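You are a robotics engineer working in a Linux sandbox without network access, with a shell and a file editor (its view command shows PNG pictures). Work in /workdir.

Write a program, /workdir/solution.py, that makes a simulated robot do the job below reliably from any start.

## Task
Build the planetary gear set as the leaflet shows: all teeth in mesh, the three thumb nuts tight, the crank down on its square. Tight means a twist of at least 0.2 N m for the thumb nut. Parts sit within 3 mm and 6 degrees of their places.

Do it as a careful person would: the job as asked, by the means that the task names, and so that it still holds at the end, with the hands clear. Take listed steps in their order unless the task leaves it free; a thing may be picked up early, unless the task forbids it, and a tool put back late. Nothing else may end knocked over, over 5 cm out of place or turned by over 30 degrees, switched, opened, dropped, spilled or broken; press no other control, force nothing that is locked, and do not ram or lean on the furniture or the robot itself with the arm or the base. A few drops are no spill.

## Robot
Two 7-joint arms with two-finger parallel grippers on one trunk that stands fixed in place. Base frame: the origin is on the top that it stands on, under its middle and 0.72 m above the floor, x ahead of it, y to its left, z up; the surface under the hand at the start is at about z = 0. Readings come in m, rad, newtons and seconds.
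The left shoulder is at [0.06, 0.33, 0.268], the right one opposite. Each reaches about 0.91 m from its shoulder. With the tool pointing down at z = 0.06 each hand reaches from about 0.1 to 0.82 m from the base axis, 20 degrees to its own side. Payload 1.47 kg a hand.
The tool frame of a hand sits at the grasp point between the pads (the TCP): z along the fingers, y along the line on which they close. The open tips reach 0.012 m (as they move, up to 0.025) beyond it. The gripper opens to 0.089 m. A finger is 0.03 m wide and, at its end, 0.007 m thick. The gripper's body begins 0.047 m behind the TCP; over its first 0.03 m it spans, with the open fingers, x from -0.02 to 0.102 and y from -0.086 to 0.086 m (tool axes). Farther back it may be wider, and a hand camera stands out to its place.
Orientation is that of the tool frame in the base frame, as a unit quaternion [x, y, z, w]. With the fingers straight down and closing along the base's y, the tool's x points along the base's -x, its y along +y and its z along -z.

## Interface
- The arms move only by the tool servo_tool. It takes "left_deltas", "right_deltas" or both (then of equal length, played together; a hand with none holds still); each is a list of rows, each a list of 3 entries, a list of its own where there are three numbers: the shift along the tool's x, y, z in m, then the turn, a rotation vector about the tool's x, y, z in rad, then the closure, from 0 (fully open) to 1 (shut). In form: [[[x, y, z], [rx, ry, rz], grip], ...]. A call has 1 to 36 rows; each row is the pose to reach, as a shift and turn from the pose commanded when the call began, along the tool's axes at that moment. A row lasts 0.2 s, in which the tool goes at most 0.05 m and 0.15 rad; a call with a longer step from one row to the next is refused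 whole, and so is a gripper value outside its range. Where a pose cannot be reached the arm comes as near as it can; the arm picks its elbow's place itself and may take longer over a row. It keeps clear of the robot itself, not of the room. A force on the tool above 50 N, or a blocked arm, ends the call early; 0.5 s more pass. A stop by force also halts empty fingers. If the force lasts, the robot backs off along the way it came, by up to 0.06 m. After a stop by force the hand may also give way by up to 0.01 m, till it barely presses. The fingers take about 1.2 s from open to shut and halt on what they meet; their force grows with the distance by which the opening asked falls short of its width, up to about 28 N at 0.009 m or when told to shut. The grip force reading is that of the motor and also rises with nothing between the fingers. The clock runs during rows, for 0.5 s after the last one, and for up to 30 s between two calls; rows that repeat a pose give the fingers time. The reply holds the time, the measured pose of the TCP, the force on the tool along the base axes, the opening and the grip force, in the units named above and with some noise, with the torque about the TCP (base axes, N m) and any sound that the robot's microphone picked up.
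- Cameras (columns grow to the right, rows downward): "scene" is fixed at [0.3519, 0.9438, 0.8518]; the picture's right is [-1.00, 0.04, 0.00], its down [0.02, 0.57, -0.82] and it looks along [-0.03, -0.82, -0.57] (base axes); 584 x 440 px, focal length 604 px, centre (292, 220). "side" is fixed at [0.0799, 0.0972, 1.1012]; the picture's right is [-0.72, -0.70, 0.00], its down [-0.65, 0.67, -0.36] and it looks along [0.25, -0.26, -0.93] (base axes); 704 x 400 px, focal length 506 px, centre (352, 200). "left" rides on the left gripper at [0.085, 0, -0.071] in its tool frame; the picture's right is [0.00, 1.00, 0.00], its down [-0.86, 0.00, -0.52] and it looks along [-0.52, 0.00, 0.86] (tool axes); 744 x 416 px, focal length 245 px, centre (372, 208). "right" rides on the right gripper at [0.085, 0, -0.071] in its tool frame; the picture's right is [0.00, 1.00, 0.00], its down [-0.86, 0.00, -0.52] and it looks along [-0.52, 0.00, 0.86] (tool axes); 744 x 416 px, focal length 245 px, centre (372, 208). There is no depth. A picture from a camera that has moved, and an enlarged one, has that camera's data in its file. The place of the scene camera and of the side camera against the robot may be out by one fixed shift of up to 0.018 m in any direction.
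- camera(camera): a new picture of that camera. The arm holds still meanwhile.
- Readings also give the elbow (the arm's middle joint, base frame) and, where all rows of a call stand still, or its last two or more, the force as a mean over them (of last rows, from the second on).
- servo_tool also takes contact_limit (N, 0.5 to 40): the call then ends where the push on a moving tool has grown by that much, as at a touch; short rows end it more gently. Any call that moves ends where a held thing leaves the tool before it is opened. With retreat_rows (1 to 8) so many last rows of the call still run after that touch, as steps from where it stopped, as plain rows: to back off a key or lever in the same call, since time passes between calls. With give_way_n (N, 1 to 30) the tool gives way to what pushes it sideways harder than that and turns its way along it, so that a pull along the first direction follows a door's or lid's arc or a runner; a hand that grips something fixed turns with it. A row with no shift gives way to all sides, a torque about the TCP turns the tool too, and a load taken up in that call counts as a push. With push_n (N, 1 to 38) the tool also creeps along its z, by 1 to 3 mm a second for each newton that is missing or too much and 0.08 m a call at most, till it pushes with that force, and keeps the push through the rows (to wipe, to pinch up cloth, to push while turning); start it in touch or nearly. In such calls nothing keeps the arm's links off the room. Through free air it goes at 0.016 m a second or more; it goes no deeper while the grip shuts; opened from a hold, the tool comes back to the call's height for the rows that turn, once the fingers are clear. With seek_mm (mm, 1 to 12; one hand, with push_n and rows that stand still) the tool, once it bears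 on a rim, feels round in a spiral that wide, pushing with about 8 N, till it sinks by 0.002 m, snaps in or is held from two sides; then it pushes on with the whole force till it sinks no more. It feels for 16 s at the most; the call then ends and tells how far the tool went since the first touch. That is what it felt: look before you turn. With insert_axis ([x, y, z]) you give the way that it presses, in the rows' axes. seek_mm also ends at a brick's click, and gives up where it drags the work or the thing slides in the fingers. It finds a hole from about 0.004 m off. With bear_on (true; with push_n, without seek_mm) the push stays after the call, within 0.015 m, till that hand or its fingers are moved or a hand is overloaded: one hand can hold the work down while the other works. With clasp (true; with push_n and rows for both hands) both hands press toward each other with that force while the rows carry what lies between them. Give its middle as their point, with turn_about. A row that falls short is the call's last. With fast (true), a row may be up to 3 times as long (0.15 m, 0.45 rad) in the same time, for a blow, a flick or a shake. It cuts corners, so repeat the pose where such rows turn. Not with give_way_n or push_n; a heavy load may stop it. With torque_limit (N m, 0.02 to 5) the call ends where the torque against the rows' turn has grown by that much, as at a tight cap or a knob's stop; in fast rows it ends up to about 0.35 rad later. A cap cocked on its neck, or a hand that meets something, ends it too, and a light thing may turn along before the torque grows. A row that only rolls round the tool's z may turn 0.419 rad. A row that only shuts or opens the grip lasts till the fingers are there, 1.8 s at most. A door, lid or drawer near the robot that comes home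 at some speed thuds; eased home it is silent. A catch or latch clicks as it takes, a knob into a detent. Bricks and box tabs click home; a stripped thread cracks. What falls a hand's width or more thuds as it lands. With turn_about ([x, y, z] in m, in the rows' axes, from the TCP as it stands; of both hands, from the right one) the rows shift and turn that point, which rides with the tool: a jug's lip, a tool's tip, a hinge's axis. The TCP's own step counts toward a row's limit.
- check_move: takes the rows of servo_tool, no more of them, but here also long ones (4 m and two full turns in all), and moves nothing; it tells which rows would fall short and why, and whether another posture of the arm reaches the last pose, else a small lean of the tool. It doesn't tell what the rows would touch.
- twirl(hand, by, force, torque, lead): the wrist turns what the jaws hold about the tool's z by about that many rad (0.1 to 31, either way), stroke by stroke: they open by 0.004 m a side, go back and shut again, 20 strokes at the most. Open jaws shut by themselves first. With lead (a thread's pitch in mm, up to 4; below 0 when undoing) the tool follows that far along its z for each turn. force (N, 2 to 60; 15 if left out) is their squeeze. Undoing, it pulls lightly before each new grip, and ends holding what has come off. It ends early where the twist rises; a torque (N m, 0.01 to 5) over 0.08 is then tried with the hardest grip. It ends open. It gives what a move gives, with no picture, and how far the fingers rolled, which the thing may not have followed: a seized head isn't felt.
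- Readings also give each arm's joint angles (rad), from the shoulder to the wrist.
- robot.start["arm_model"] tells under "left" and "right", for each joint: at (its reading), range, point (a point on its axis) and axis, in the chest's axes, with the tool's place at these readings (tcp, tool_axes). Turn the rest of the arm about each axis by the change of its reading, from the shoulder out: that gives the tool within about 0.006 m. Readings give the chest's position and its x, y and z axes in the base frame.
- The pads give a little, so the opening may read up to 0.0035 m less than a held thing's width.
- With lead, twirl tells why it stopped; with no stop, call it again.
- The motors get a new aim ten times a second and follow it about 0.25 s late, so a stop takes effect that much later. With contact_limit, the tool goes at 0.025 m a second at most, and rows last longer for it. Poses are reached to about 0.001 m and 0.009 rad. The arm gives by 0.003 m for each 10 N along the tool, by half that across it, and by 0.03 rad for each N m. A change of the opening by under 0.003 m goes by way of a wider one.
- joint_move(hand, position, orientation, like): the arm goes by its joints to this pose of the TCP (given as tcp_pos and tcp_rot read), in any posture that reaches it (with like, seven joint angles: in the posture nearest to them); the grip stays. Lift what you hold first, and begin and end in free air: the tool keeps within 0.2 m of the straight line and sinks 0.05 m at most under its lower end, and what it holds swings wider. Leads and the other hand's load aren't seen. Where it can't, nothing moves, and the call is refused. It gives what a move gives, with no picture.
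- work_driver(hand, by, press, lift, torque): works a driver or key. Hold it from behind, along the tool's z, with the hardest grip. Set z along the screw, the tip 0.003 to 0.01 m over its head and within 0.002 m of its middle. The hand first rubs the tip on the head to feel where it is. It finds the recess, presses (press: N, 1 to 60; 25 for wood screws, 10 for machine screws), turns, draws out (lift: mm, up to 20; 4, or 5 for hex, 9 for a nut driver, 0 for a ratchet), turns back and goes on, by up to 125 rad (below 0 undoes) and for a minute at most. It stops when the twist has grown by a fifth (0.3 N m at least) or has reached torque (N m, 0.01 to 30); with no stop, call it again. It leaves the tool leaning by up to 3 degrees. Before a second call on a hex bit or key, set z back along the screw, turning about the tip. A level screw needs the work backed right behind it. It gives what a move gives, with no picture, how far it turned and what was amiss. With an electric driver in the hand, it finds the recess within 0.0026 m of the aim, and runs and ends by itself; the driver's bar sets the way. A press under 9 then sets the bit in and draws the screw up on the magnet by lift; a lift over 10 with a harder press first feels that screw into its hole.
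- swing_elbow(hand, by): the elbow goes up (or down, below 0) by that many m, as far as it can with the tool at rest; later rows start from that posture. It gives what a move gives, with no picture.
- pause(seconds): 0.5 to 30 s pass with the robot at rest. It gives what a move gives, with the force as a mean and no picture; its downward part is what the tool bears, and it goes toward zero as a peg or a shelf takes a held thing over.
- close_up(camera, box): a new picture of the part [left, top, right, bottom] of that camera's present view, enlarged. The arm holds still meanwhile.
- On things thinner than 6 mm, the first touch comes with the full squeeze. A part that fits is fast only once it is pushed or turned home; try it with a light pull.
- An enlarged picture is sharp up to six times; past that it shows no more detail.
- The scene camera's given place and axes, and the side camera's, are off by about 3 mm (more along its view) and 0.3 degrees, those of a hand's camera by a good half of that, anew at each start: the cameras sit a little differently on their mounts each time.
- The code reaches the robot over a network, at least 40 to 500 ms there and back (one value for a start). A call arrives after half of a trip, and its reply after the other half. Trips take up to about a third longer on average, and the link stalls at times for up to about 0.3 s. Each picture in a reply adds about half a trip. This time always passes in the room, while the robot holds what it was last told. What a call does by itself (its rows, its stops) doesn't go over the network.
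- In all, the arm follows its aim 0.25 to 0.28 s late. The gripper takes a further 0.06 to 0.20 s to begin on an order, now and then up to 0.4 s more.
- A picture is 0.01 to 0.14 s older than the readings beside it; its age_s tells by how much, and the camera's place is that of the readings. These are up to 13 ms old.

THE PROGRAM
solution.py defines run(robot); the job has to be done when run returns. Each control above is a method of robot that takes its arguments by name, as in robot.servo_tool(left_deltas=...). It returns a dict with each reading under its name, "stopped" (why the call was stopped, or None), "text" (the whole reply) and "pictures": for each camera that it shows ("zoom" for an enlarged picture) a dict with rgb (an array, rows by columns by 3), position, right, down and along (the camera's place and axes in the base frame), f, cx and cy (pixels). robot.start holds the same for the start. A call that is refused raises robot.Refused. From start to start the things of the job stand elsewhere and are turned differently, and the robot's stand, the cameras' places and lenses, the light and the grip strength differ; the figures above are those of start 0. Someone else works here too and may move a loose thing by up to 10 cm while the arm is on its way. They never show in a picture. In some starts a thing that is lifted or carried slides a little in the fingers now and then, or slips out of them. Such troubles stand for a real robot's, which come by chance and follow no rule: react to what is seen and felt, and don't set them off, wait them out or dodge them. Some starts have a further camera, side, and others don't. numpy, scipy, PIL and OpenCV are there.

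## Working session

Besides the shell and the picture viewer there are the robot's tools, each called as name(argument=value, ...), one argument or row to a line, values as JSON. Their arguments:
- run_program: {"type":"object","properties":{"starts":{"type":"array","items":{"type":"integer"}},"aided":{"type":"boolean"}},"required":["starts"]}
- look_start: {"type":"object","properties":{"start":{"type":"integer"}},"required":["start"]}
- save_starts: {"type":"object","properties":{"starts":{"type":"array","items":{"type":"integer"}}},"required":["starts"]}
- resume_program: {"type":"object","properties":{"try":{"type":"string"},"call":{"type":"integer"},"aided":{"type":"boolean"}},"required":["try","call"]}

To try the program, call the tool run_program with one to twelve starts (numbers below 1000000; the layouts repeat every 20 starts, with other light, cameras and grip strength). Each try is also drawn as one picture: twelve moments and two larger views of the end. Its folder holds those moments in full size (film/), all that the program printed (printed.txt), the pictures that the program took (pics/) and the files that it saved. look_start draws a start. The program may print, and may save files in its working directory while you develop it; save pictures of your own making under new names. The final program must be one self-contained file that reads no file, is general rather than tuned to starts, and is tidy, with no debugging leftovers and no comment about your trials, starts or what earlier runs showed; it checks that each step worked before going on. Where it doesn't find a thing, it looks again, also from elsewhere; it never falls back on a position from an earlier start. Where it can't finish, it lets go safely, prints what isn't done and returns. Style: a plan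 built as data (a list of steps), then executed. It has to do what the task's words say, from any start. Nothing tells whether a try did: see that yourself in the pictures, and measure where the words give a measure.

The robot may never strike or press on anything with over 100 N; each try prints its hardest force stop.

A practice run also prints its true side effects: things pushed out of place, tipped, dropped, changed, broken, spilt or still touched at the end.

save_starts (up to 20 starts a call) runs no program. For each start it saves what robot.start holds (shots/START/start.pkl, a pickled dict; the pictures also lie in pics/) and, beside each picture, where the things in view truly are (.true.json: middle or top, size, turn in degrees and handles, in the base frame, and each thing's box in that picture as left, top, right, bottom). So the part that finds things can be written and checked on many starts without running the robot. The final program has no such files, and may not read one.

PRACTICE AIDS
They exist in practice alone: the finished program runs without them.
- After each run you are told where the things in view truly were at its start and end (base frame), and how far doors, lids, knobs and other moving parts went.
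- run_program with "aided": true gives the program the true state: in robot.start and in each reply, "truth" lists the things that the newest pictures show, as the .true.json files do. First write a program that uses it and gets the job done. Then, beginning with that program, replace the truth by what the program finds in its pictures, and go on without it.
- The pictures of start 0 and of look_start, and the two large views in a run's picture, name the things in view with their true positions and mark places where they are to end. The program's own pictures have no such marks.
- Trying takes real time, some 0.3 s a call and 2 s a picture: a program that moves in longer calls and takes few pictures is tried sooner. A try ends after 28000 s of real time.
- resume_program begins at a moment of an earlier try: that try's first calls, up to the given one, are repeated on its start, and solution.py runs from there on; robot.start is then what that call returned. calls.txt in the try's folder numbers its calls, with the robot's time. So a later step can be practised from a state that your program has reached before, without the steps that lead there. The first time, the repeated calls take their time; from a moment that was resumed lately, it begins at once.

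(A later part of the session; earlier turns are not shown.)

```bash
cd /workdir && cat src/k_build.py; cat src/c_parts.py
```

```text
# ---------------------------------------------------------------- the work

TRIES = 10
TORQUE, LEAD = 0.32, 0.9
SEATED = (1 * MM, 1 * MM, 3 * MM, 0, 0, 0.15)
CLOSE = (2.5, 1.5, 1, 0.7)


class Builder(Handler):
    """Carries out the steps of the plan and checks each."""

    def seats(self, hand, step):
        """Poses of the hand with its load in the step's place, best first."""
        yaw, period = step.turned(self.bench.built, step.at)
        balls, found = hand_balls(hand.grip.wide), []
        for angle in np.arange(yaw, yaw + TAU - 0.01, period or TAU / 24):
            goal = hand.plate @ step.place(angle) @ inverse(hand.load.place)
            cost = hand.strain(goal) + 0.1 * hand.roll_to(goal)
            if cost < np.inf and (room := self.bench.room(hand, [goal], balls)) > -3 * MM:
                found.append((cost + 4 * max(0.0, 1 - room / 0.008), goal))
        return [goal for _, goal in sorted(found, key=lambda choice: choice[0])]

    def load_on_plate(self, hand):
        return inverse(hand.plate) @ hand.now @ hand.load.place

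    def seat_of(self, hand, step):
        """The pose of the hand that has its load in the step's place with the least turning."""
        yaw, period = step.turned(self.bench.built, step.at)
        present = yaw_of(self.load_on_plate(hand))
        return hand.plate @ step.place(present + (wrap(yaw - present, period) if period else 0)) @ inverse(hand.load.place)

    def press(self, hand, step, goal, force):
        """Lowers the load till it meets something; returns whether that is its seat."""
        hand.go(shifted(goal, -UP * 3 * MM), 2 * MM, contact_limit=force)
        note("   down", (self.load_on_plate(hand)[:3, 3] - step.place()[:3, 3]) * 1000, hand.reading("force"), hand.reading("wrist_torque"), hand.opening * 1000)  #DEV
        if not hand.holds():
            raise Trouble(f"the {step.kind.name} has slipped out")
        return self.load_on_plate(hand)[2, 3] - step.seat * MM < 1.5 * MM

    def work_in(self, hand):
        """Bears down lightly while the load goes round in small circles and rocks about its axis."""
        part, places = hand.now @ hand.load.place, []
        rock = min(0.1, 3 * MM / hand.load.kind.shape.radius)
        for k in range(1, 33):
            size = min(k / 24, (32 - k) / 8)
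            sway = pose(heading(k * TAU / 8) * size * 1.6 * MM, yaw=size * rock * np.sin(k * TAU / 5.3))
            places.append(part @ sway @ inverse(hand.load.place))
        hand.servo(hand.rows_to(places), push_n=5)
        note("   worked", hand.reply["stopped"], six(self.load_on_plate(hand)))  #DEV

    def insert(self, hand, step):
        """Measures load and plate, lines them up and lowers the load; returns whether it went home."""
        self.measure(hand)
        self.check_plate(hand, hand.look())
        goal = self.seat_of(hand, step)
        if tilt_of(goal) > 0.5 or self.bench.room(hand, [goal], hand_balls(hand.opening)) < -4 * MM:
            raise Trouble(f"the {step.kind.name} has slid too far in the fingers")
        ready = shifted(goal, UP * (step.entry - step.seat + 4) * MM)
        require(hand.go(shifted(ready, UP * max(hand.now[2, 3] - ready[2, 3], 3 * MM))))
        if hand.go(ready, 5 * MM, contact_limit=6):
            return False
        hand.settle(ready, hand.load.place[:3, 3], 0.35 * MM)
        if self.press(hand, step, goal, 6):
            return True
        self.work_in(hand)
        return self.press(hand, step, goal, 10)

    def fetch(self, kind):
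        """Returns a hand that holds such a part fit for building in.

        A part that lies over or in a corner is first set right on a free spot; so is a neighbour that is in the way.
        """
        def effort(thing):
            return min(3, self.active.strain(pose(thing.middle, yaw=np.pi))) - thing.merit + 5 * self.bench.on_the_mat(thing)

        for _ in range(6):
            wanted = min((thing for thing in self.bench.loose if thing.kind is kind), key=effort, default=None)
            if wanted is None:
                raise Trouble(f"no {kind.name} was found")
            crowd = sorted((thing for thing in self.bench.loose if thing is not wanted), key=wanted.gap_to)
            if not any(self.pick(thing) for thing in (wanted, *crowd) if thing is wanted or wanted.gap_to(thing) < 0.04):
                self.shove(wanted)
                raise Trouble(f"no hand could get at the {kind.name}")
            hand = self.active
            if hand.grip is kind.grips[0] and tilt_of(hand.load.place) < 0.4:
                return hand
            self.set_down(hand)
        raise Trouble(f"the {kind.name} can't be set upright")

    def fit(self, step):
        hand = self.fetch(step.kind)
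        for goal in self.seats(hand, step)[:8]:
            hover = shifted(goal, UP * (CRUISE - step.seat * MM))
            if self.reach(hand, hover, line(hover, goal)):
                break
        else:
            raise Trouble("the hand can't get to the place")
        for _ in range(3):
            if self.insert(hand, step):
                break
            require(hand.go(shifted(hand.now, UP * (CRUISE - self.load_on_plate(hand)[2, 3])), 0.008))
        else:
            raise Trouble(f"the {step.kind.name} does not go on")
        yaw = yaw_of(self.load_on_plate(hand))
        self.let_go(hand)
        if not self.inspect(hand, step, [yaw]):
            raise Trouble(f"the {step.kind.name} is not in its place")

    def find_built(self, hand, thing):
        """The part as it really lies, and its shift from its place."""
        for view in self.views_of_work(hand):
            self.check_plate(hand, view)
            place, fit = refit([view], thing.kind.shape, hand.plate @ thing.place, self.bench.bodies(hand, thing), (4.5, *CLOSE))
            note("   lies", fit.values * 1000, fit.support, fit.count)  #DEV
            if fit.support > 0.5:
                return Thing(thing.kind, place), np.r_[fit.values[:2], 0]
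        raise Trouble(f"the {thing.kind.name} can't be made out")

    def centre(self, step):
        """The ring floats on the planets. It is pinched where it lies and drawn to the middle."""
        hand, grip = self.active, step.kind.grips[0]
        ring = next(thing for thing in self.bench.built if thing.kind is step.kind)
        for play in np.linspace(0.5, 1, 4) * step.play * MM:
            seen, shift = self.find_built(hand, ring)
            if length(shift) < play:
                return
            cost, grasp = min(((self.access_cost(hand, ring, grip, grasp) - abs(grasp[:3, 1] @ shift) / play, grasp)
                               for grasp in grasps(seen, grip, 0)), key=lambda choice: choice[0])
            if cost == np.inf:
                break
            hand.grip = grip
            hand.aim_jaws(grip.wide)
            self.travel(hand, backed(grasp, CRUISE))
            require(hand.go(backed(grasp, 0.04)) or hand.go(grasp, 4 * MM, contact_limit=5))
            hand.settle(grasp, pinch_point(grip.shut), 0.6 * MM)
            hand.set_jaws(0)
            hand.settle(shifted(grasp, -shift), pinch_point(grip.shut), 0.35 * MM)
            note("   drawn", six(grasp), six(inverse(shifted(grasp, -shift)) @ hand.now), hand.reading("force"), hand.opening * 1000)  #DEV
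            self.let_go(hand)
        if length(self.find_built(hand, ring)[1]) > step.play * MM:
            raise Trouble(f"the {step.kind.name} does not stay in the middle")

    def tighten(self, step):
        hand, grip = self.active, NUT.grips[0]
        nut = next(thing for thing in self.bench.built if thing.kind is NUT and apart(thing.place, step.place()) < 0.01)

        def grasp(yaw):
            return next(grasps(Thing(NUT, pose((hand.plate @ nut.place)[:3, 3], yaw=yaw)), grip, 0))

        goal = grasp(hand.polar(hand.plate @ nut.place)[1] + np.pi)
        hand.aim_jaws(grip.shut + RELEASE)
        self.travel(hand, backed(goal, 0.04))
        require(hand.go(goal, 4 * MM, contact_limit=5))
        for _ in range(5):
            hand.settle(grasp(yaw_of(hand.now)), pinch_point(grip.shut), 0.6 * MM)
            stopped = hand.call(self.robot.twirl, hand=hand.name, by=31, lead=LEAD, torque=TORQUE)
            hand.aim_jaws(hand.opening)
            nut.place[2, 3] = max(step.seat * MM, nut.place[2, 3] - hand.reply["fingers rolled"] / TAU * LEAD * MM)
            note("   twirl", stopped, hand.reply["fingers rolled"], six(inverse(grasp(yaw_of(hand.now))) @ hand.now), hand.opening * 1000)  #DEV
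            if stopped:
                break
        require(hand.go(backed(hand.now, 0.04), 0.015))
        if "torque asked" not in (stopped or "") or not self.inspect(hand, step, [0.0], nut):
            raise Trouble("the thumb nut did not come tight on its seat")

    def views_of_work(self, hand):
        """A picture from where the hand is, then, as long as more are wanted, from other sides."""
        hand.aim_jaws(FULL_OPENING)
        if tilt_of(hand.now) < 0.1 and apart(hand.now, hand.plate) < 0.1 and hand.now[2, 3] < 0.16:
            require(hand.go(shifted(hand.now, UP * (0.15 - hand.now[2, 3]))))
            yield hand.look(apply(hand.plate, PLATE.shape.vertices))
        yield from self.look_round(hand, hand.plate[:3, 3])

    def inspect(self, hand, step, yaws, known=None):
        """Returns whether the step's part stands in its place; if so, notes it and how all toothed parts are turned."""
        bench = self.bench
        for view in self.views_of_work(hand):
            self.check_plate(hand, view)
            place, fit = best_fit(refit([view], step.kind.shape, hand.plate @ step.place(yaw), bench.bodies(hand, known),
                                        (step.play, *CLOSE), SEATED) for yaw in yaws)
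            note("   inspect", step.kind.name, fit.values * 1000, fit.support, fit.count)  #DEV
            if fit.support > 0.4 and length(fit.values[:3] / [step.play, step.play, 2.8]) < MM:
                bench.built = [thing for thing in bench.built if thing is not known]
                bench.built.append(Thing(step.kind, step.place(yaw_of(inverse(hand.plate) @ place))))
                break
        else:
            return False
        for thing in bench.built[:-1]:
            if thing.kind in (SUN, PLANET, RING):
                place, fit = refit([view], thing.kind.shape, hand.plate @ thing.place, bench.bodies(hand, thing), CLOSE)
                note("     built", thing.kind.name, six(inverse(hand.plate) @ place), fit.values * 1000, fit.support, fit.count)  #DEV
                if fit.support > 0.35:
                    thing.place = pose(thing.place[:3, 3], yaw=yaw_of(inverse(hand.plate) @ place))
        return True

    def free_hand(self):
        """Gets the working hand clear and empty; returns whether it had a part to set down."""
        hand = self.active
        holding = hand.load is not None and hand.holds()
        if not holding:
            hand.load = None
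            hand.set_jaws(min(FULL_OPENING, max(hand.opening + 0.006, 0.03)))
        self.rise(hand)
        if holding:
            self.set_down(hand)
        return holding

    def recover(self, step):
        """Clears up after a trouble and looks for what is lost; returns whether the part is in its place after all."""
        hand, self.bench.disturbed = self.active, True
        at_work = hand.plate is not None and apart(hand.now, hand.plate) < 0.13
        if self.free_hand() or step.action != "fit":
            return False
        if at_work and self.inspect(hand, step, [yaw_of(rest) for rest in next(step.kind.rests(False))]):
            return True
        self.survey()
        return False

    def carry_out(self, step):
        note("STEP", step.name, self.active.reply["clock"])  #DEV
        self.tried = []
        for attempt in range(TRIES):
            try:
                if attempt and self.recover(step):
                    return
                if self.bench.plate is None:
                    self.survey()
                return getattr(self, step.action)(step)
            except Trouble as trouble:
                note("TROUBLE", trouble, self.active.reply["clock"], six(self.active.now), self.active.opening * 1000)  #DEV
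                print(f"{step.name}: {trouble}")
        raise Trouble(f"{TRIES} tries have failed")

    def withdraw(self):
        """Leaves the hands empty and clear of the work. A part for which there is no room is lowered where it is."""
        hand = self.active
        for _ in range(3):
            with suppress(Trouble):
                self.free_hand()
                return
        with suppress(Trouble):
            if hand.load:
                hand.go(shifted(hand.now, -UP * hand.now[2, 3]), 4 * MM, contact_limit=3)
                self.let_go(hand)
            self.rise(hand)


def run(robot):
    builder, todo = Builder(robot), list(PLAN)
    try:
        while todo:
            builder.carry_out(todo[0])
            todo.pop(0)
        print("The gear set is built.")
    except Trouble as trouble:
        print(f"Stopped: {trouble}. Not done: {', '.join(step.name for step in todo)}.")
    builder.withdraw()
# ---------------------------------------------------------------- the parts (mm; origin in the middle of the underside)
# The shapes follow the edges as they show in pictures, a little inside the chamfers.

STUD_CIRCLE = 48.0


def plate_shape():
    shape = Shape(4).prism(box(-94.6, 94.6, -94.6, 94.6), 0, 9, uprights=())
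    shape.spacing = 1.5
    shape.lathe([(2.8, 9), (2.8, 41.5)])
    for k in range(3):
        shape.lathe([(2.8, 9), (2.8, 66.5)], spun((STUD_CIRCLE, 0), k * TAU / 3))
    for k in range(4):
        shape.circle(2.7, 9, spun((86.3, 86.3), k * TAU / 4))
    return shape


def bush_shape():
    shape = Shape(1).lathe([(11, 0), (11, 3)]).lathe([(6.9, 3), (6.9, 33.8), (5.7, 35.8)])
    return shape.bore(3.5, 0, 35.8)


def gear_shape():
    shape = Shape(1.4).lathe([(18.8, 0), (18.8, 17.6)]).lathe([(13.6, 17.6), (13.6, 31.7)])
    tooth = [(18.3, -1.55), (22.4, -1.5), (27.4, -0.95), (27.4, 0.95), (22.4, 1.5), (18.3, 1.55)]
    for k in range(12):
        shape.prism(spun(tooth, k * TAU / 12), 0, 17.6, sides=range(5), uprights=(2, 3))
    return shape


def planet_shape():
    return gear_shape().bore(7.4, 0, 31.7)


def sun_shape():
    shape = gear_shape().lathe([(10.95, 31.7), (10.95, 49.4)]).bore(7.4, 0)
    return shape.prism(box(-5.65, 5.65, -5.65, 5.65), 49.4, 65.1)


def ring_shape():
    shape = Shape(2.5).circle(87.2, 0).circle(87.2, 23.1).circle(77.4, 23.1)
    tooth = [(77.4, 2.6), (69.2, 1.35), (69.2, -1.35), (77.4, -2.6)]
    wall = [(77.2, 6.8), (77.2, -6.8), (86.9, -7.6), (86.9, 7.6)]
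    for k in range(36):
        shape.prism(spun(tooth, k * TAU / 36), 0, 23.1, sides=range(3), uprights=(1, 2))
        shape.solid(spun(wall, k * TAU / 36), spun(wall, k * TAU / 36), 0, 23.1)
    return shape


def bridge_shape():
    shape = Shape(1.4).lathe([(19, 0), (19, 15.2)]).bore(11.8, 0, 15.2)
    for k in range(3):
        boss = spun((STUD_CIRCLE, 0), k * TAU / 3)
        shape.prism(spun(box(15, 44, -9, 9), k * TAU / 3), 0, 5.1, sides=(0, 2), uprights=())
        shape.lathe([(11, 0), (11, 5.1)], boss).bore(3.55, 0, 5.1, at=boss)
    return shape


def nut_shape():
    return Shape(1).lathe([(9.75, 0), (9.75, 8.7)]).lathe([(12.4, 8.7), (12.4, 21.4)]).bore(3.35, 0, 21.4)


def crank_shape():
    shape = Shape(1.2).lathe([(13.5, 0), (13.5, 24.9)])
    shape.prism(box(11, 45.5, -6.8, 6.8), 18.1, 25.1, sides=(0, 1, 2), uprights=(1, 2))
    shape.prism(box(-19, -11, -6.8, 6.8), 18.1, 25.1, sides=(0, 2), uprights=())
    shape.lathe([(6.8, 25.1), (6.8, 46), (5, 49.8)], (39, 0))
    return shape.lathe([(10, 16.2), (10, 28.5), (8.4, 30.6)], (-27.1, 0))


def leaflet_shape():
    """The leaning board on its stand; the origin is the middle of its foot."""
    shape = Shape(12, berth=12).solid(box(0, 193, -210, 210), box(149, 193, -210, 210), 4, 265)
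    corners = [(0, -210, 5), (0, 210, 5), (149, 210, 265), (149, -210, 265)]
    for a, b in zip(corners, corners[1:] + corners[:1]):
        shape.line(a, b)
    return shape


def fence_shape():
    """Around the plate: the wall behind the bench, the work places to both sides, and the left one's parts and tray."""
    shape = Shape(50)
    for *sides, top in ((378, 500, -900, 900, 900), (-500, 500, -900, -580, 160), (-500, 500, 580, 900, 160),
                        (-500, 500, 480, 580, 40), (-75, 45, 410, 480, 40)):
        shape.solid(box(*sides), box(*sides), 0, top)
    return shape


def upright(z, x=0.0, y=0.0, yaws=np.arange(24) * TAU / 24):
    """Frames for a pinch from above, with the finger tips at that height."""
    return [pose(np.array([x, y, z]) * MM, yaw=yaw) for yaw in yaws]


def end_to_end(height):
    """Frames for a pinch along the axis of a part that lies on its side."""
    across = pose(np.array([7, 0, height / 2]) * MM, turn([0, -TAU / 4, 0]))
    return [pose(yaw=spin) @ across @ pose(yaw=side) for spin in np.arange(8) * TAU / 8 for side in (-TAU / 4, TAU / 4)]


@dataclass(frozen=True, eq=False)
class Grip:
    """Where a part is pinched: its width there, the frames that the finger tips can take, and the jaws' slack.

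    Where the part is round, a frame may swivel a little about its z.
    """
    width: float
    frames: list
    swivel: float = TAU / 48
    slack: float = 18

    @property
    def shut(self):
        return self.width * MM

    @property
    def wide(self):
        return (self.width + self.slack) * MM


@dataclass(frozen=True, eq=False)
class Kind:
    """A sort of part. It looks the same again after a turn by its period (0: after any turn).

    It is fitted by its first grip. Falls are the (tilt, side) in degrees at which it can lie when not upright.
    """
    name: str
    count: int
    shape: Shape
    colour: str
    period: float
    trials: int
    grips: tuple = ()
    falls: tuple = ()

    def nearest_rest(self, place):
        """The tilt at which the part comes to rest from this pose, and the angle through which it falls to get there."""
        tilt, side = tilt_of(place), np.arctan2(place[2, 1], -place[2, 0])
        falls = [(rest, np.hypot(tilt - rest, np.sin(rest) * wrap(side + way, self.period) if self.period else 0))
                 for rest, way in np.radians([(0, 0), *self.falls])]
        return min(falls, key=lambda fall: fall[1])

    def rests(self, fallen):
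        """For each way to lie on the mat, its poses under a number of turns."""
        for tilt, side in np.radians([(0, 0), *(self.falls if fallen else ())]):
            rotation = turn([0, tilt, 0]) @ turn(-UP * side)
            rest = pose(-UP * (self.shape.vertices @ rotation[2]).min(), rotation)
            period, trials = (TAU, 24) if np.sin(tilt) > 0.01 else (self.period, self.trials)
            yield [pose(yaw=period * k / trials) @ rest for k in range(trials)]


WALL = Grip(18, [frame for gap in np.arange(0.5, 36, 2) * TAU / 36
                 for frame in upright(3.5, *spun((78.2, 0), gap), yaws=(gap - TAU / 4, gap + TAU / 4))], swivel=0)
TEETH = Grip(54.5, upright(3))
PLATE = Kind("plate", 1, plate_shape(), "pale", TAU, 24)
BUSH = Kind("bush", 4, bush_shape(), "yellow", 0, 1,
            (Grip(13.9, upright(10)), Grip(13.9, upright(4) + upright(18) + upright(26)),
             Grip(22, upright(-12) + upright(-24)), Grip(36, end_to_end(36), swivel=0)),
            ((98, 0),))
SUN = Kind("sun gear", 1, sun_shape(), "yellow", TAU / 4, 9,
           (Grip(21.8, upright(34)), TEETH), ((113, 15), (113, 45), (113, 75)))
PLANET = Kind("planet gear", 3, planet_shape(), "blue", TAU / 12, 3,
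              (Grip(27.6, upright(19.7)), TEETH), ((90, 15), (134, 15), (180, 0)))
RING = Kind("ring gear", 1, ring_shape(), "dark", TAU / 36, 3, (WALL,))
BRIDGE = Kind("bridge", 1, bridge_shape(), "pale", TAU / 3, 12, (Grip(38, upright(7)),))
NUT = Kind("thumb nut", 3, nut_shape(), "dark", 0, 1,
           (Grip(25, upright(10) + upright(13)),), ((73, 0), (90, 0), (180, 0)))
CRANK = Kind("crank", 1, crank_shape(), "red", TAU, 36,
             (Grip(26.8, upright(8, yaws=(0, TAU / 2))), Grip(13.6, upright(28, x=39)),
              Grip(26.8, upright(8) + upright(-11))),
             ((28, 0), (40, 51), (40, -51), (90, 81), (90, -81), (163, 180)))
PARTS = (BUSH, SUN, PLANET, RING, BRIDGE, NUT, CRANK)
LEAFLET = leaflet_shape()
ARM_FOOT = Shape(50).lathe([(62, 0), (62, 14)]).lathe([(52, 14), (52, 340)])
SHOULDER = Shape(50).lathe([(95, 180), (95, 360)])
POST = Shape(50).lathe([(52, 0), (52, 100)]).lathe([(25, 100), (25, 300)], (-15, 0))
FENCE = fence_shape()
```

```bash
cd /workdir && grep -n "STEP thumb nut on stud" runs/025_start418/log.txt; awk '/STEP thumb nut on stud 3/{f=1} f' runs/025_start418/log.txt | grep -v "^       [+-]" | cut -c1-220 | head -70; echo ------; ls runs | grep -E "start(18|38|118|218|318)$"; 
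```

```text
154:STEP thumb nut on stud 1 476.9
181:STEP thumb nut on stud 2 678.4
208:STEP thumb nut on stud 3 868.7
STEP thumb nut on stud 3 868.7
   approach right [  83.74 -240.88   39.34  -33.21    8.9  -105.  ] 3.904 25 18 [0]
   seen [  82.2  -250.34    0.      0.      0.      0.01] 0.786 [(array([  82., -250.,    0.,    0.]), np.float64(0.28))]
   close [  82.66 -249.99    0.      0.      0.      0.01] [ 0.46  0.35 -0.02] 0.863 208
   gripped [-0.17  0.24  6.85  0.05  0.04  0.02] 22.9 [-0.1, -0.5, 2.5] 28.0
      stop: stopped in row 4 (right hand): the held thing left the tool; the commanded pose is now the measured one [  87.6  -231.7    51.2   -33.09    8.91 -104.97] [0.2, 0.3, -0.5] 0.0
TROUBLE stopped in row 4 (right hand): the held thing left the tool; the commanded pose is now the measured one 890.4 [  87.6  -231.7    51.2   -33.09    8.91 -104.97] 0.1
   unwind from [0.141, -0.333, 0.131, 2.025, 0.044, 1.45, -0.037]
            to [0.291, -0.33, 0.007, 2.023, 0.0, 1.449, 0.0] [ 423.2  -218.    350.     -0.24    0.08 -162.75]
   stock [ 355.76 -140.56    0.      0.      0.      0.06] [496.82 -20.51   0.     0.     0.     2.48] [475.49 487.33   0.     0.     0.     0.12] []
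      check: 23 left hand would fall short: row 23 (row 23: the arm would me ... (row 23: the arm would meet the robot's body; short by 0.02 m and 0.0 rad; no clear posture reaches the last pose from here; it does with t
      check: 33 left hand would fall short: row 33 (row 33: the arm would me ... (row 33: the arm would meet the robot's body; short by 0.021 m and 0.0 rad; no clear posture reaches the last pose from here; it does with 
      check: 19 left hand would fall short: row 19 (row 19: the arm would me ... (row 19: the arm would meet the robot's body; short by 0.02 m and 0.0 rad; no clear posture reaches the last pose from here; it does with t
      check: 18 left hand would fall short: row 18 (row 18: the arm would me ... (row 18: the arm would meet the robot's body; short by 0.02 m and 0.0 rad; no clear posture reaches the last pose from here; it does with t
   approach left [  88.19 -244.96   35.59  -58.11   15.57   75.  ] 5.822 25 18 [0]
   seen [  84.99 -259.41   -0.      0.      0.      0.01] 0.866 [(array([  85., -259.,    0.,    0.]), np.float64(0.4))]
   close [  84.98 -259.77   -0.      0.      0.      0.01] [-0.01 -0.36  0.01] 0.717 173
   gripped [ 0.29 -0.15  9.96  0.02 -0.18  0.09] 0.1 [0.2, 1.0, 0.3] 18.7
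TROUBLE the jaws missed the thumb nut 949.3 [  91.5  -236.     40.3   -57.93   15.54   75.09] 0.1
   unwind from [0.073, -0.332, 0.188, 2.023, 0.061, 1.443, -0.058]
            to [0.305, -0.333, -0.002, 2.026, -0.002, 1.445, 0.002] [422.6  217.2  350.3   -0.02  -0.11 162.75]
   stock [ 355.76 -140.56    0.      0.      0.      0.06] [496.82 -20.51   0.     0.     0.     2.48] [475.49 487.33   0.     0.     0.     0.12] []
      check: 14 right hand would fall short: row 14 (row 14: the arm would m ... (row 14: the arm would meet the robot's body; short by 0.037 m and 0.0 rad; no clear posture reaches the last pose from here)
      check: 19 right hand would fall short: row 19 (row 19: the arm would m ... (row 19: the arm would meet the robot's body; short by 0.038 m and 0.0 rad; no clear posture reaches the last pose from here)
      check: 19 right hand would fall short: row 19 (row 19: the arm would m ... (row 19: the arm would meet the robot's body; short by 0.038 m and 0.0 rad; no clear posture reaches the last pose from here)
      check: 19 right hand would fall short: row 19 (row 19: the arm would m ... (row 19: the arm would meet the robot's body; short by 0.038 m and 0.0 rad; no clear posture reaches the last pose from here)
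      check: 21 left hand would fall short: row 21 (row 21: the arm would me ... (row 21: the arm would meet the robot's body; short by 0.022 m and 0.0 rad; no clear posture reaches the last pose from here)
      check: 25 left hand would fall short: row 25 (row 25: the arm would me ... (row 25: the arm would meet the robot's body; short by 0.023 m and 0.0 rad; no clear posture reaches the last pose from here)
      check: 25 left hand would fall short: row 25 (row 25: the arm would me ... (row 25: the arm would meet the robot's body; short by 0.023 m and 0.0 rad; no clear posture reaches the last pose from here)
      check: 25 left hand would fall short: row 25 (row 25: the arm would me ... (row 25: the arm would meet the robot's body; short by 0.023 m and 0.0 rad; no clear posture reaches the last pose from here)
      check: 14 right hand would fall short: row 14 (row 14: the arm would m ... (row 14: the arm would meet the robot's body; short by 0.035 m and 0.0 rad; no clear posture reaches the last pose from here)
      check: 19 right hand would fall short: row 19 (row 19: the arm would m ... (row 19: the arm would meet the robot's body; short by 0.036 m and 0.0 rad; no clear posture reaches the last pose from here)
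      check: 19 right hand would fall short: row 19 (row 19: the arm would m ... (row 19: the arm would meet the robot's body; short by 0.036 m and 0.0 rad; no clear posture reaches the last pose from here)
      check: 19 right hand would fall short: row 19 (row 19: the arm would m ... (row 19: the arm would meet the robot's body; short by 0.036 m and 0.0 rad; no clear posture reaches the last pose from here)
      check: 21 left hand would fall short: row 21 (row 21: the arm would me ... (row 21: the arm would meet the robot's body; short by 0.02 m and 0.0 rad; no clear posture reaches the last pose from here)
      check: 25 left hand would fall short: row 25 (row 25: the arm would me ... (row 25: the arm would meet the robot's body; short by 0.021 m and 0.0 rad; no clear posture reaches the last pose from here)
      check: 25 left hand would fall short: row 25 (row 25: the arm would me ... (row 25: the arm would meet the robot's body; short by 0.021 m and 0.0 rad; no clear posture reaches the last pose from here)
      check: 25 left hand would fall short: row 25 (row 25: the arm would me ... (row 25: the arm would meet the robot's body; short by 0.021 m and 0.0 rad; no clear posture reaches the last pose from here)
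      check: 21 left hand would fall short: row 21 (row 21: the arm would me ... (row 21: the arm would meet the robot's body; short by 0.02 m and 0.0 rad; no clear posture reaches the last pose from here)
      check: 25 left hand would fall short: row 25 (row 25: the arm would me ... (row 25: the arm would meet the robot's body; short by 0.021 m and 0.0 rad; no clear posture reaches the last pose from here)
      check: 25 left hand would fall short: row 25 (row 25: the arm would me ... (row 25: the arm would meet the robot's body; short by 0.021 m and 0.0 rad; no clear posture reaches the last pose from here)
      check: 25 left hand would fall short: row 25 (row 25: the arm would me ... (row 25: the arm would meet the robot's body; short by 0.021 m and 0.0 rad; no clear posture reaches the last pose from here)
TROUBLE no hand could get at the thumb nut 1044.1 [412.6  259.5  350.5   -0.35  -0.08 168.52] 0.0
   unwind from [0.239, -0.326, 0.054, 2.019, 0.01, 1.45, -0.01]
            to [0.297, -0.328, 0.007, 2.023, -0.003, 1.449, 0.003] [423.1  217.2  349.5    0.36   0.06 162.86]
   stock [ 355.76 -140.56    0.      0.      0.      0.06] [496.82 -20.51   0.     0.     0.     2.48] [475.49 487.33   0.     0.     0.     0.12] ['thumb nut']
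   located thumb nut [ 370.46 -184.51   47.99  -81.15   19.16  150.55] 83.377 0.234 561 1.754
   guess thumb nut [355.05 -98.66  19.2   82.58  55.27  29.56] 1.653
   located thumb nut [ 371.93 -184.62   49.4   -66.96   24.92  144.7 ] 71.447 0.168 577 1.823
   guess thumb nut [  88.16 -260.71   25.08  102.43  -96.18   32.68] 2.193
   unwind from [0.33, -0.332, -0.028, 2.026, -0.005, 1.447, 0.01]
            to [0.33, -0.33, -0.026, 2.025, -0.007, 1.449, 0.009] [423.1  218.   349.9   -0.1    0.13 162.98]
   stock [ 355.76 -140.56    0.      0.      0.      0.06] [496.82 -20.51   0.     0.     0.     2.48] [475.49 487.33   0.     0.     0.     0.12] ['thumb nut']
   located thumb nut [ 368.61 -185.96   38.15  -54.07   -8.7   -67.39] 54.765 0.167 550 1.666
   guess thumb nut [ 363.76 -102.36    0.66   12.63   -3.89    2.65] 3.329
   located thumb nut [ 361.62 -102.87   49.86   33.53  100.51  -45.74] 105.957 0.207 653 1.765
   guess thumb nut [ 376.74 -163.3    12.11   38.39  -73.45  109.59] 2.975
   located thumb nut [ 374.2  -114.33   52.92 -116.96  -36.25  -17.48] 122.452 0.198 724 1.718
   guess thumb nut [  86.58 -264.13   21.95   72.39 -123.52   98.07] 4.158
   unwind from [0.717, -0.353, -0.34, 2.023, -0.119, 1.452, 0.113]
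            to [0.309, -0.332, -0.007, 2.026, -0.003, 1.447, 0.003] [ 422.7  -217.8   350.3    -0.1    -0.13 -162.86]
   approach left [  86.1  -251.65   35.59  -58.11   15.57   75.  ] 8.44 25 18 [0]
   seen [  82.45 -265.64   -0.      0.      0.      0.01] 0.838 [(array([  82., -266.,    0.,    0.]), np.float64(0.05))]
   close [  82.46 -265.81   -0.      0.      0.      0.01] [ 0.02 -0.17 -0.03] 0.787 173
      fell short [  0.25   0.37 -17.36   0.32  -0.18   0.05] [1.496, 0.459, -0.068, 2.25, 2.56, 0.681, -2.847] clock: 1247.2
left_tcp_pos: [0.0907, -0.2361, 0.0444]
left_tcp_rot: [-0.527, 0.685, -0.308, -0.397]
left_force: [-0.7, 0.0, -0.8]
left_wrist_torque: [-0.02, 0.01, 0.04]
left_opening: 0.0425
------
008_start38
015_start118
018_start218
```

```bash
cd /workdir && for r in $(ls runs | grep -E "start(18|38|118|218|318)$"); do echo == $r; grep -n -A6 -E "approach +(right|left) +\[ *(7|8|9)[0-9]\.[0-9]* +-2[3-6]" runs/$r/log.txt | cut -c1-200 | head -24; done
```

```text
== 008_start38
== 015_start118
240:   approach right [  85.11 -238.77   35.95  -33.21    8.9  -105.  ] 2.444
241-   seen [  82.49 -250.1     0.      0.      0.      0.01] 0.916 [(array([  91., -265.,  -56.,  -46.]), np.float64(0.23)), (array([ 264., -219.,  -73.,   -2.]), np.float64(0.16))]
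242-   close [  82.2 -251.     0.     0.     0.    -0. ] [-0.29 -0.9  -0.13] 0.894 208
243-   gripped [-0.89 -0.17  0.67 -0.23  0.27  0.03] 25.5 [0.7, -0.1, -0.7] 28.2
244-   in hand [-1.21  0.2   1.69] [-0.05  0.49  0.27] 1.0 150
245-   set down [379.52  81.02   0.73   0.3    0.3   45.26] [374.8   89.1   36.   -29.67 -16.97 -60.  ] 0.722 25.5
246-   approach right [ 379.58   80.97   35.29    0.      0.   -135.  ] 0.0
== 018_start218
191:   approach right [  85.19 -238.2    39.34  -33.21    8.9  -105.  ] 3.759 25 18 [0]
192-   seen [  82.51 -248.82   -0.      0.      0.      0.01] 0.912 [(array([  83., -249.,    0.,    0.]), np.float64(0.36))]
193-   close [  82.64 -248.97   -0.      0.      0.      0.  ] [ 0.13 -0.15 -0.04] 0.879 207
194-   gripped [ 0.69 -0.51  0.2   0.37  0.18 -0.25] 25.7 [-0.2, 1.0, 1.2] 27.7
195-   in hand [ 0.03 -0.44  0.29] [-0.14  0.64  0.48] 0.976 165
196-   set down [393.77  80.15   0.32  -0.29   1.03  45.74] [389.5   88.9   39.9  -29.89 -17.35 -59.52] 0.123 25.7
197-   approach right [ 393.96   80.2    35.29    0.      0.   -135.  ] 0.333 25 18 [0]
```

```bash
cd /workdir && ls runs/025_start418 | head -20; awk '{ if ($0 ~ /8[78][0-9]\.[0-9]/) print }' runs/025_start418/calls.txt | cut -c1-260 | tail -22; echo; awk '$1>868 && $1<892' runs/025_start418/elbow.txt; echo; ls runs/018_start218
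```

```text
calls.txt
elbow.txt
film
film.png
log.txt
pics
printed.txt
solution.py
392 877.7 s servo_tool
393 877.8 s camera
394 879.3 s servo_tool
395 881.9 s servo_tool
396 882.0 s close_up
397 884.4 s servo_tool
398 885.3 s servo_tool
399 886.1 s servo_tool
400 886.9 s servo_tool
401 887.7 s servo_tool
402 889.1 s servo_tool
923 1870.5 s servo_tool
924 1870.5 s camera
925 1870.7 s check_move
926 1872.5 s servo_tool
927 1872.6 s camera
928 1872.8 s check_move
929 1875.4 s servo_tool
930 1875.5 s camera
931 1875.7 s check_move
932 1880.1 s servo_tool
933 1880.2 s camera

868.7 right 0.000 0.0 0.150 0.358 -0.0235 -0.2675 0.5462 -0.244 -0.442 0.927 2.539 0.442 0.927 2.136
876.3 right 0.155 30.4 0.113 0.289 -0.036 -0.3686 0.5442 0.648 -0.501 0.604 2.782 0.387 1.351 -0.007
877.7 right 0.002 34.4 0.106 0.279 -0.0426 -0.3758 0.5431 0.693 -0.513 0.656 2.827 0.234 1.36 -0.244
879.3 right 0.003 34.4 0.106 0.279 -0.0411 -0.3722 0.545 0.693 -0.515 0.654 2.827 0.236 1.36 -0.243
881.9 right 0.001 34.3 0.064 0.250 -0.0381 -0.3722 0.5485 0.716 -0.476 0.682 2.96 0.279 1.199 -0.248
884.4 right 0.002 34.3 0.044 0.238 -0.0275 -0.3596 0.5531 0.714 -0.429 0.702 3.014 0.291 1.103 -0.243
885.3 right 0.003 34.3 0.044 0.238 -0.0267 -0.3598 0.55 0.714 -0.431 0.702 3.014 0.291 1.103 -0.243
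886.1 right 0.003 34.3 0.044 0.238 -0.0267 -0.3598 0.55 0.714 -0.431 0.702 3.014 0.291 1.103 -0.243
886.9 right 0.003 34.3 0.044 0.238 -0.0267 -0.3598 0.55 0.714 -0.431 0.702 3.014 0.291 1.103 -0.243
887.7 right 0.003 34.3 0.044 0.238 -0.0267 -0.3598 0.55 0.714 -0.431 0.702 3.014 0.291 1.103 -0.243
889.1 right 0.004 34.3 0.045 0.239 -0.0274 -0.3629 0.5507 0.714 -0.433 0.702 3.011 0.29 1.107 -0.241
890.4 right 0.002 34.3 0.051 0.243 -0.0327 -0.3657 0.5498 0.712 -0.443 0.693 2.991 0.283 1.136 -0.244
891.8 right 0.002 34.3 0.051 0.243 -0.0327 -0.3657 0.5498 0.712 -0.443 0.693 2.991 0.283 1.136 -0.244

calls.txt
film
film.png
log.txt
pics
printed.txt
solution.py
```

```bash
cd /workdir && cat > /tmp/a.py <<'E'
import pickle,glob
f=sorted(glob.glob('/workdir/shots/*/start.pkl'))[0]
s=pickle.load(open(f,'rb'))
for h in ('left','right'):
    print(h, s['arm_model'][h]['range'])
    print(s['arm_model'][h]['point'])
E
./py /tmp/a.py; cat runs/025_start4*/elbow.txt runs/024*/elbow.txt | awk '{r=int($6*100); j=$13; if(j>m[r])m[r]=j; n[r]++} END{for(r in m) print r, m[r], n[r]}' | sort -n | head -14; grep -n "WRIST" keep/src_018*/f_hand.py 2>/dev/null | head -3; grep -n "^WRIST" runs/018_start218/solution.py
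```

```text
left [[-3.05433, 3.05433], [-2.02458, 2.05949], [-3.05433, 3.05433], [-0.05236, 3.15905], [-3.05433, 3.05433], [-1.65806, 3.10669], [-3.05433, 3.05433]]
[[0.06, 0.33, 0.0], [0.06, 0.33, 0.0], [0.0949, 0.3092, 0.2902], [0.1348, 0.2758, 0.283], [0.4046, 0.0514, 0.2955], [0.4046, 0.0514, 0.2955], [0.4628, 0.0025, 0.1985]]
right [[-3.05433, 3.05433], [-2.02458, 2.05949], [-3.05433, 3.05433], [-0.05236, 3.15905], [-3.05433, 3.05433], [-1.65806, 3.10669], [-3.05433, 3.05433]]
[[0.06, -0.33, 0.0], [0.06, -0.33, 0.0], [0.0076, -0.2174, 0.2654], [0.0508, -0.2408, 0.2839], [0.3453, -0.4311, 0.3033], [0.3453, -0.4311, 0.3033], [0.4069, -0.4757, 0.2063]]
16 3.056 2
18 2.824 1
19 3.142 18
20 3.161 30
21 3.145 9
22 3.1 29
23 3.075 23
24 3.056 79
25 3.007 83
26 2.981 76
27 2.951 95
28 2.916 147
29 2.883 55
30 2.848 77
8:WRIST, NEAREST, FARTHEST, ROLL_MARGIN = 0.25, 0.19, 0.71, 0.4
94:        out = place[:2, 3] + WRIST * place[:2, 2] - self.shoulder
101:        return pose([*(self.shoulder + reach * heading(bearing)[:2] - WRIST * rotation[:2, 2]), z], rotation)
778:WRIST, NEAREST, FARTHEST, ROLL_MARGIN = 0.25, 0.19, 0.71, 0.4
```

```bash
cd /workdir && cat runs/0[12]*/log.txt 2>/dev/null | grep "check:" | grep -oE "the arm would meet the robot's body; short by [0-9.]+ m and [0-9.]+ rad" | sort | uniq -c | sort -k10,10n | head -12; echo; cat runs/0[12]*/log.txt | grep "check:" | grep -v "robot's body" | grep -oE "short by [0-9.]+ m and [0-9.]+ rad" | sort | uniq -c | sort -k4,4n | head -8; echo; grep -h "gripped" runs/02[345]*/log.txt | tr -d '[]' | awk '{z=$4; if (z>1.5||z<-1.5) print}' | cut -c1-120 | head -20; ls shots | tr '\n' ' '
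```

```text
      1 the arm would meet the robot's body; short by 0.003 m and 0.017 rad
      1 the arm would meet the robot's body; short by 0.006 m and 0.017 rad
      1 the arm would meet the robot's body; short by 0.009 m and 0.035 rad
      1 the arm would meet the robot's body; short by 0.01 m and 0.14 rad
      1 the arm would meet the robot's body; short by 0.011 m and 0.052 rad
      1 the arm would meet the robot's body; short by 0.012 m and 0.035 rad
      1 the arm would meet the robot's body; short by 0.013 m and 0.122 rad
      1 the arm would meet the robot's body; short by 0.015 m and 0.052 rad
      1 the arm would meet the robot's body; short by 0.016 m and 0.035 rad
      1 the arm would meet the robot's body; short by 0.021 m and 0.07 rad
      1 the arm would meet the robot's body; short by 0.026 m and 0.087 rad
      1 the arm would meet the robot's body; short by 0.026 m and 0.14 rad

      1 short by 0.0 m and 0.087 rad
      1 short by 0.0 m and 0.175 rad
      2 short by 0.0 m and 0.14 rad
      1 short by 0.001 m and 0.052 rad
      1 short by 0.003 m and 0.017 rad
      1 short by 0.003 m and 0.035 rad
      2 short by 0.003 m and 0.052 rad
     10 short by 0.003 m and 0.0 rad

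   gripped -0.17  0.24  6.85  0.05  0.04  0.02 22.9 -0.1, -0.5, 2.5 28.0
   gripped  0.29 -0.15  9.96  0.02 -0.18  0.09 0.1 0.2, 1.0, 0.3 18.7
0 1 10 11 12 13 14 15 16 17 18 19 2 3 4 5 6 7 8 9 
```

View /workdir/runs/025_start418/film.png

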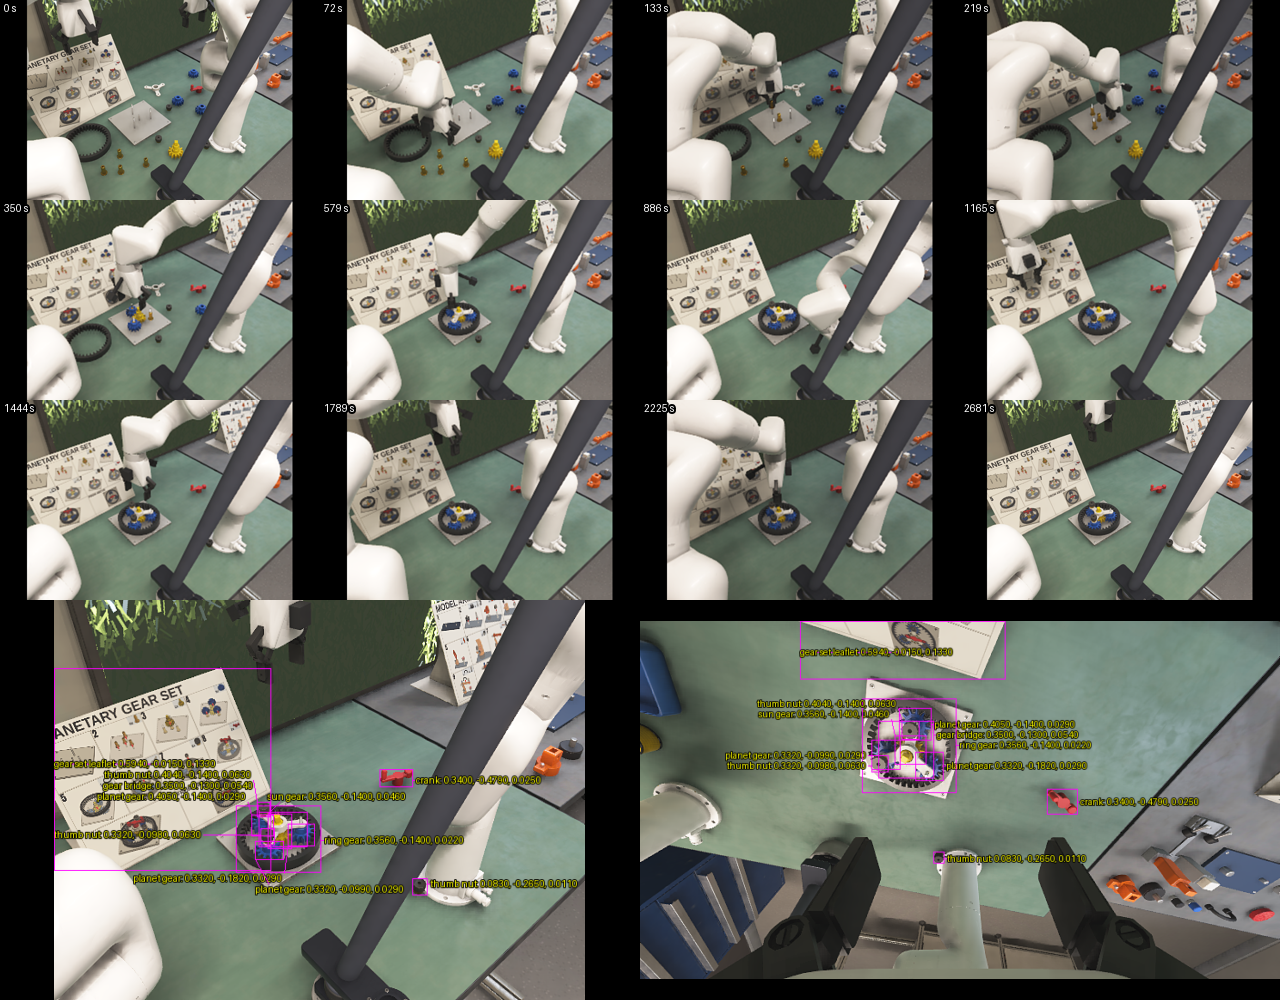

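```bash
cd /workdir && cat runs/0[12]*/log.txt 2>/dev/null | grep "check:" | grep -oE "the arm would meet the robot's body; short by [0-9.]+ m and 0.0 rad" | awk '{print $10}' | sort -n | uniq -c | head -8; cat dev/inject.py | head -40; ls dev keep
```

```text
      2 0.003
      3 0.004
      4 0.005
      8 0.007
      3 0.008
      5 0.009
      4 0.01
     13 0.011


# ---- practice harness: deliberate drops
class Dropper(Builder):
    def __init__(self, robot, drops):
        super().__init__(robot)
        self.drops = drops
        self.dice = np.random.default_rng(int(robot.start["pictures"]["scene"]["rgb"].sum()) + SALT)

    def seats(self, hand, step):
        mode = self.drops.pop(step.name, None)
        if mode:
            d = self.dice
            for _ in range(40):
                if mode == "plate":
                    xy = hand.plate[:2, 3] + d.normal(0, 0.04, 2)
                elif mode == "edge":
                    a = d.choice([1, 2, 3]) * TAU / 4
                    xy = hand.plate[:2, 3] + heading(a)[:2] * d.uniform(0.08, 0.115) + heading(a + TAU / 4)[:2] * d.uniform(-0.08, 0.08)
                elif mode == "thing" and self.bench.loose:
                    xy = self.bench.loose[d.integers(len(self.bench.loose))].middle[:2] + d.normal(0, 0.015, 2)
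                else:
                    xy = np.array([d.uniform(0.22, 0.4), hand.plate[1, 3] + d.uniform(-0.3, 0.3)])
                if xy[0] < 0.2: continue
                lean = d.choice([0, 0.5]) if mode in ("plate", "edge") and step.kind is BUSH else 0.6 if mode == "mat" else 0.0
                rot = turn(UP * (hand.polar(pose([*xy, 0]))[1] + np.pi + d.uniform(-1, 1))) @ turn([0, lean, 0])
                goal = pose(rotation=rot)
                held = Thing(step.kind, goal @ hand.load.place)
                goal = shifted(goal, np.r_[xy - held.middle[:2], CRUISE + 0.005 - held.corners[:, 2].min()])
                if hand.strain(goal) < 1 and self.reach(hand, goal):
                    hand.set_jaws(hand.grip.shut + 0.02)
                    hand.call(self.robot.pause, seconds=1.5)
                    note("DROPPED", mode, step.kind.name, xy * 1000, lean)
                    hand.set_jaws(0)
                    raise Trouble("dropped")
        return super().seats(hand, step)

    forced = 0
    def pick(self, thing):
        if FORCE_SHOVE and not self.forced and thing.kind is BUSH and not thing.upright and apart(thing.place, self.bench.plate) < 0.07:
dev:
base.py
build.sh
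c1.py
c2.py
c3.py
c4.py
c5.py
c6.py
e1.py
e2.py
e3.py
e4.py
e5.py
e6.py
ed.py
elbow.txt
g1.py
g2.pkl
g2.py
g3.pkl
g3.py
geo.py
geo2.py
inhand.py
inject.py
lg.sh
log.txt
mont.py
ortho.py
ringstat.py
scen022.py
seg.sh
stats.py
t1.py
t2.py
t_br.py
t_cal.py
t_choice.py
t_crank.py
t_ext.py
t_hunt.py
t_inhand.py
t_land.py
t_land2.py
t_land3.py
t_leaf.py
t_loc.py
t_m.py
t_mc.py
t_mc2.py
t_mc3.py
t_mc4.py
t_plate.py
t_ring.py
t_spot.py
tru.py
vis.py

keep:
h_build_013.py
src_013
src_015
src_018
src_023
src_024
src_025
src_pre023
```

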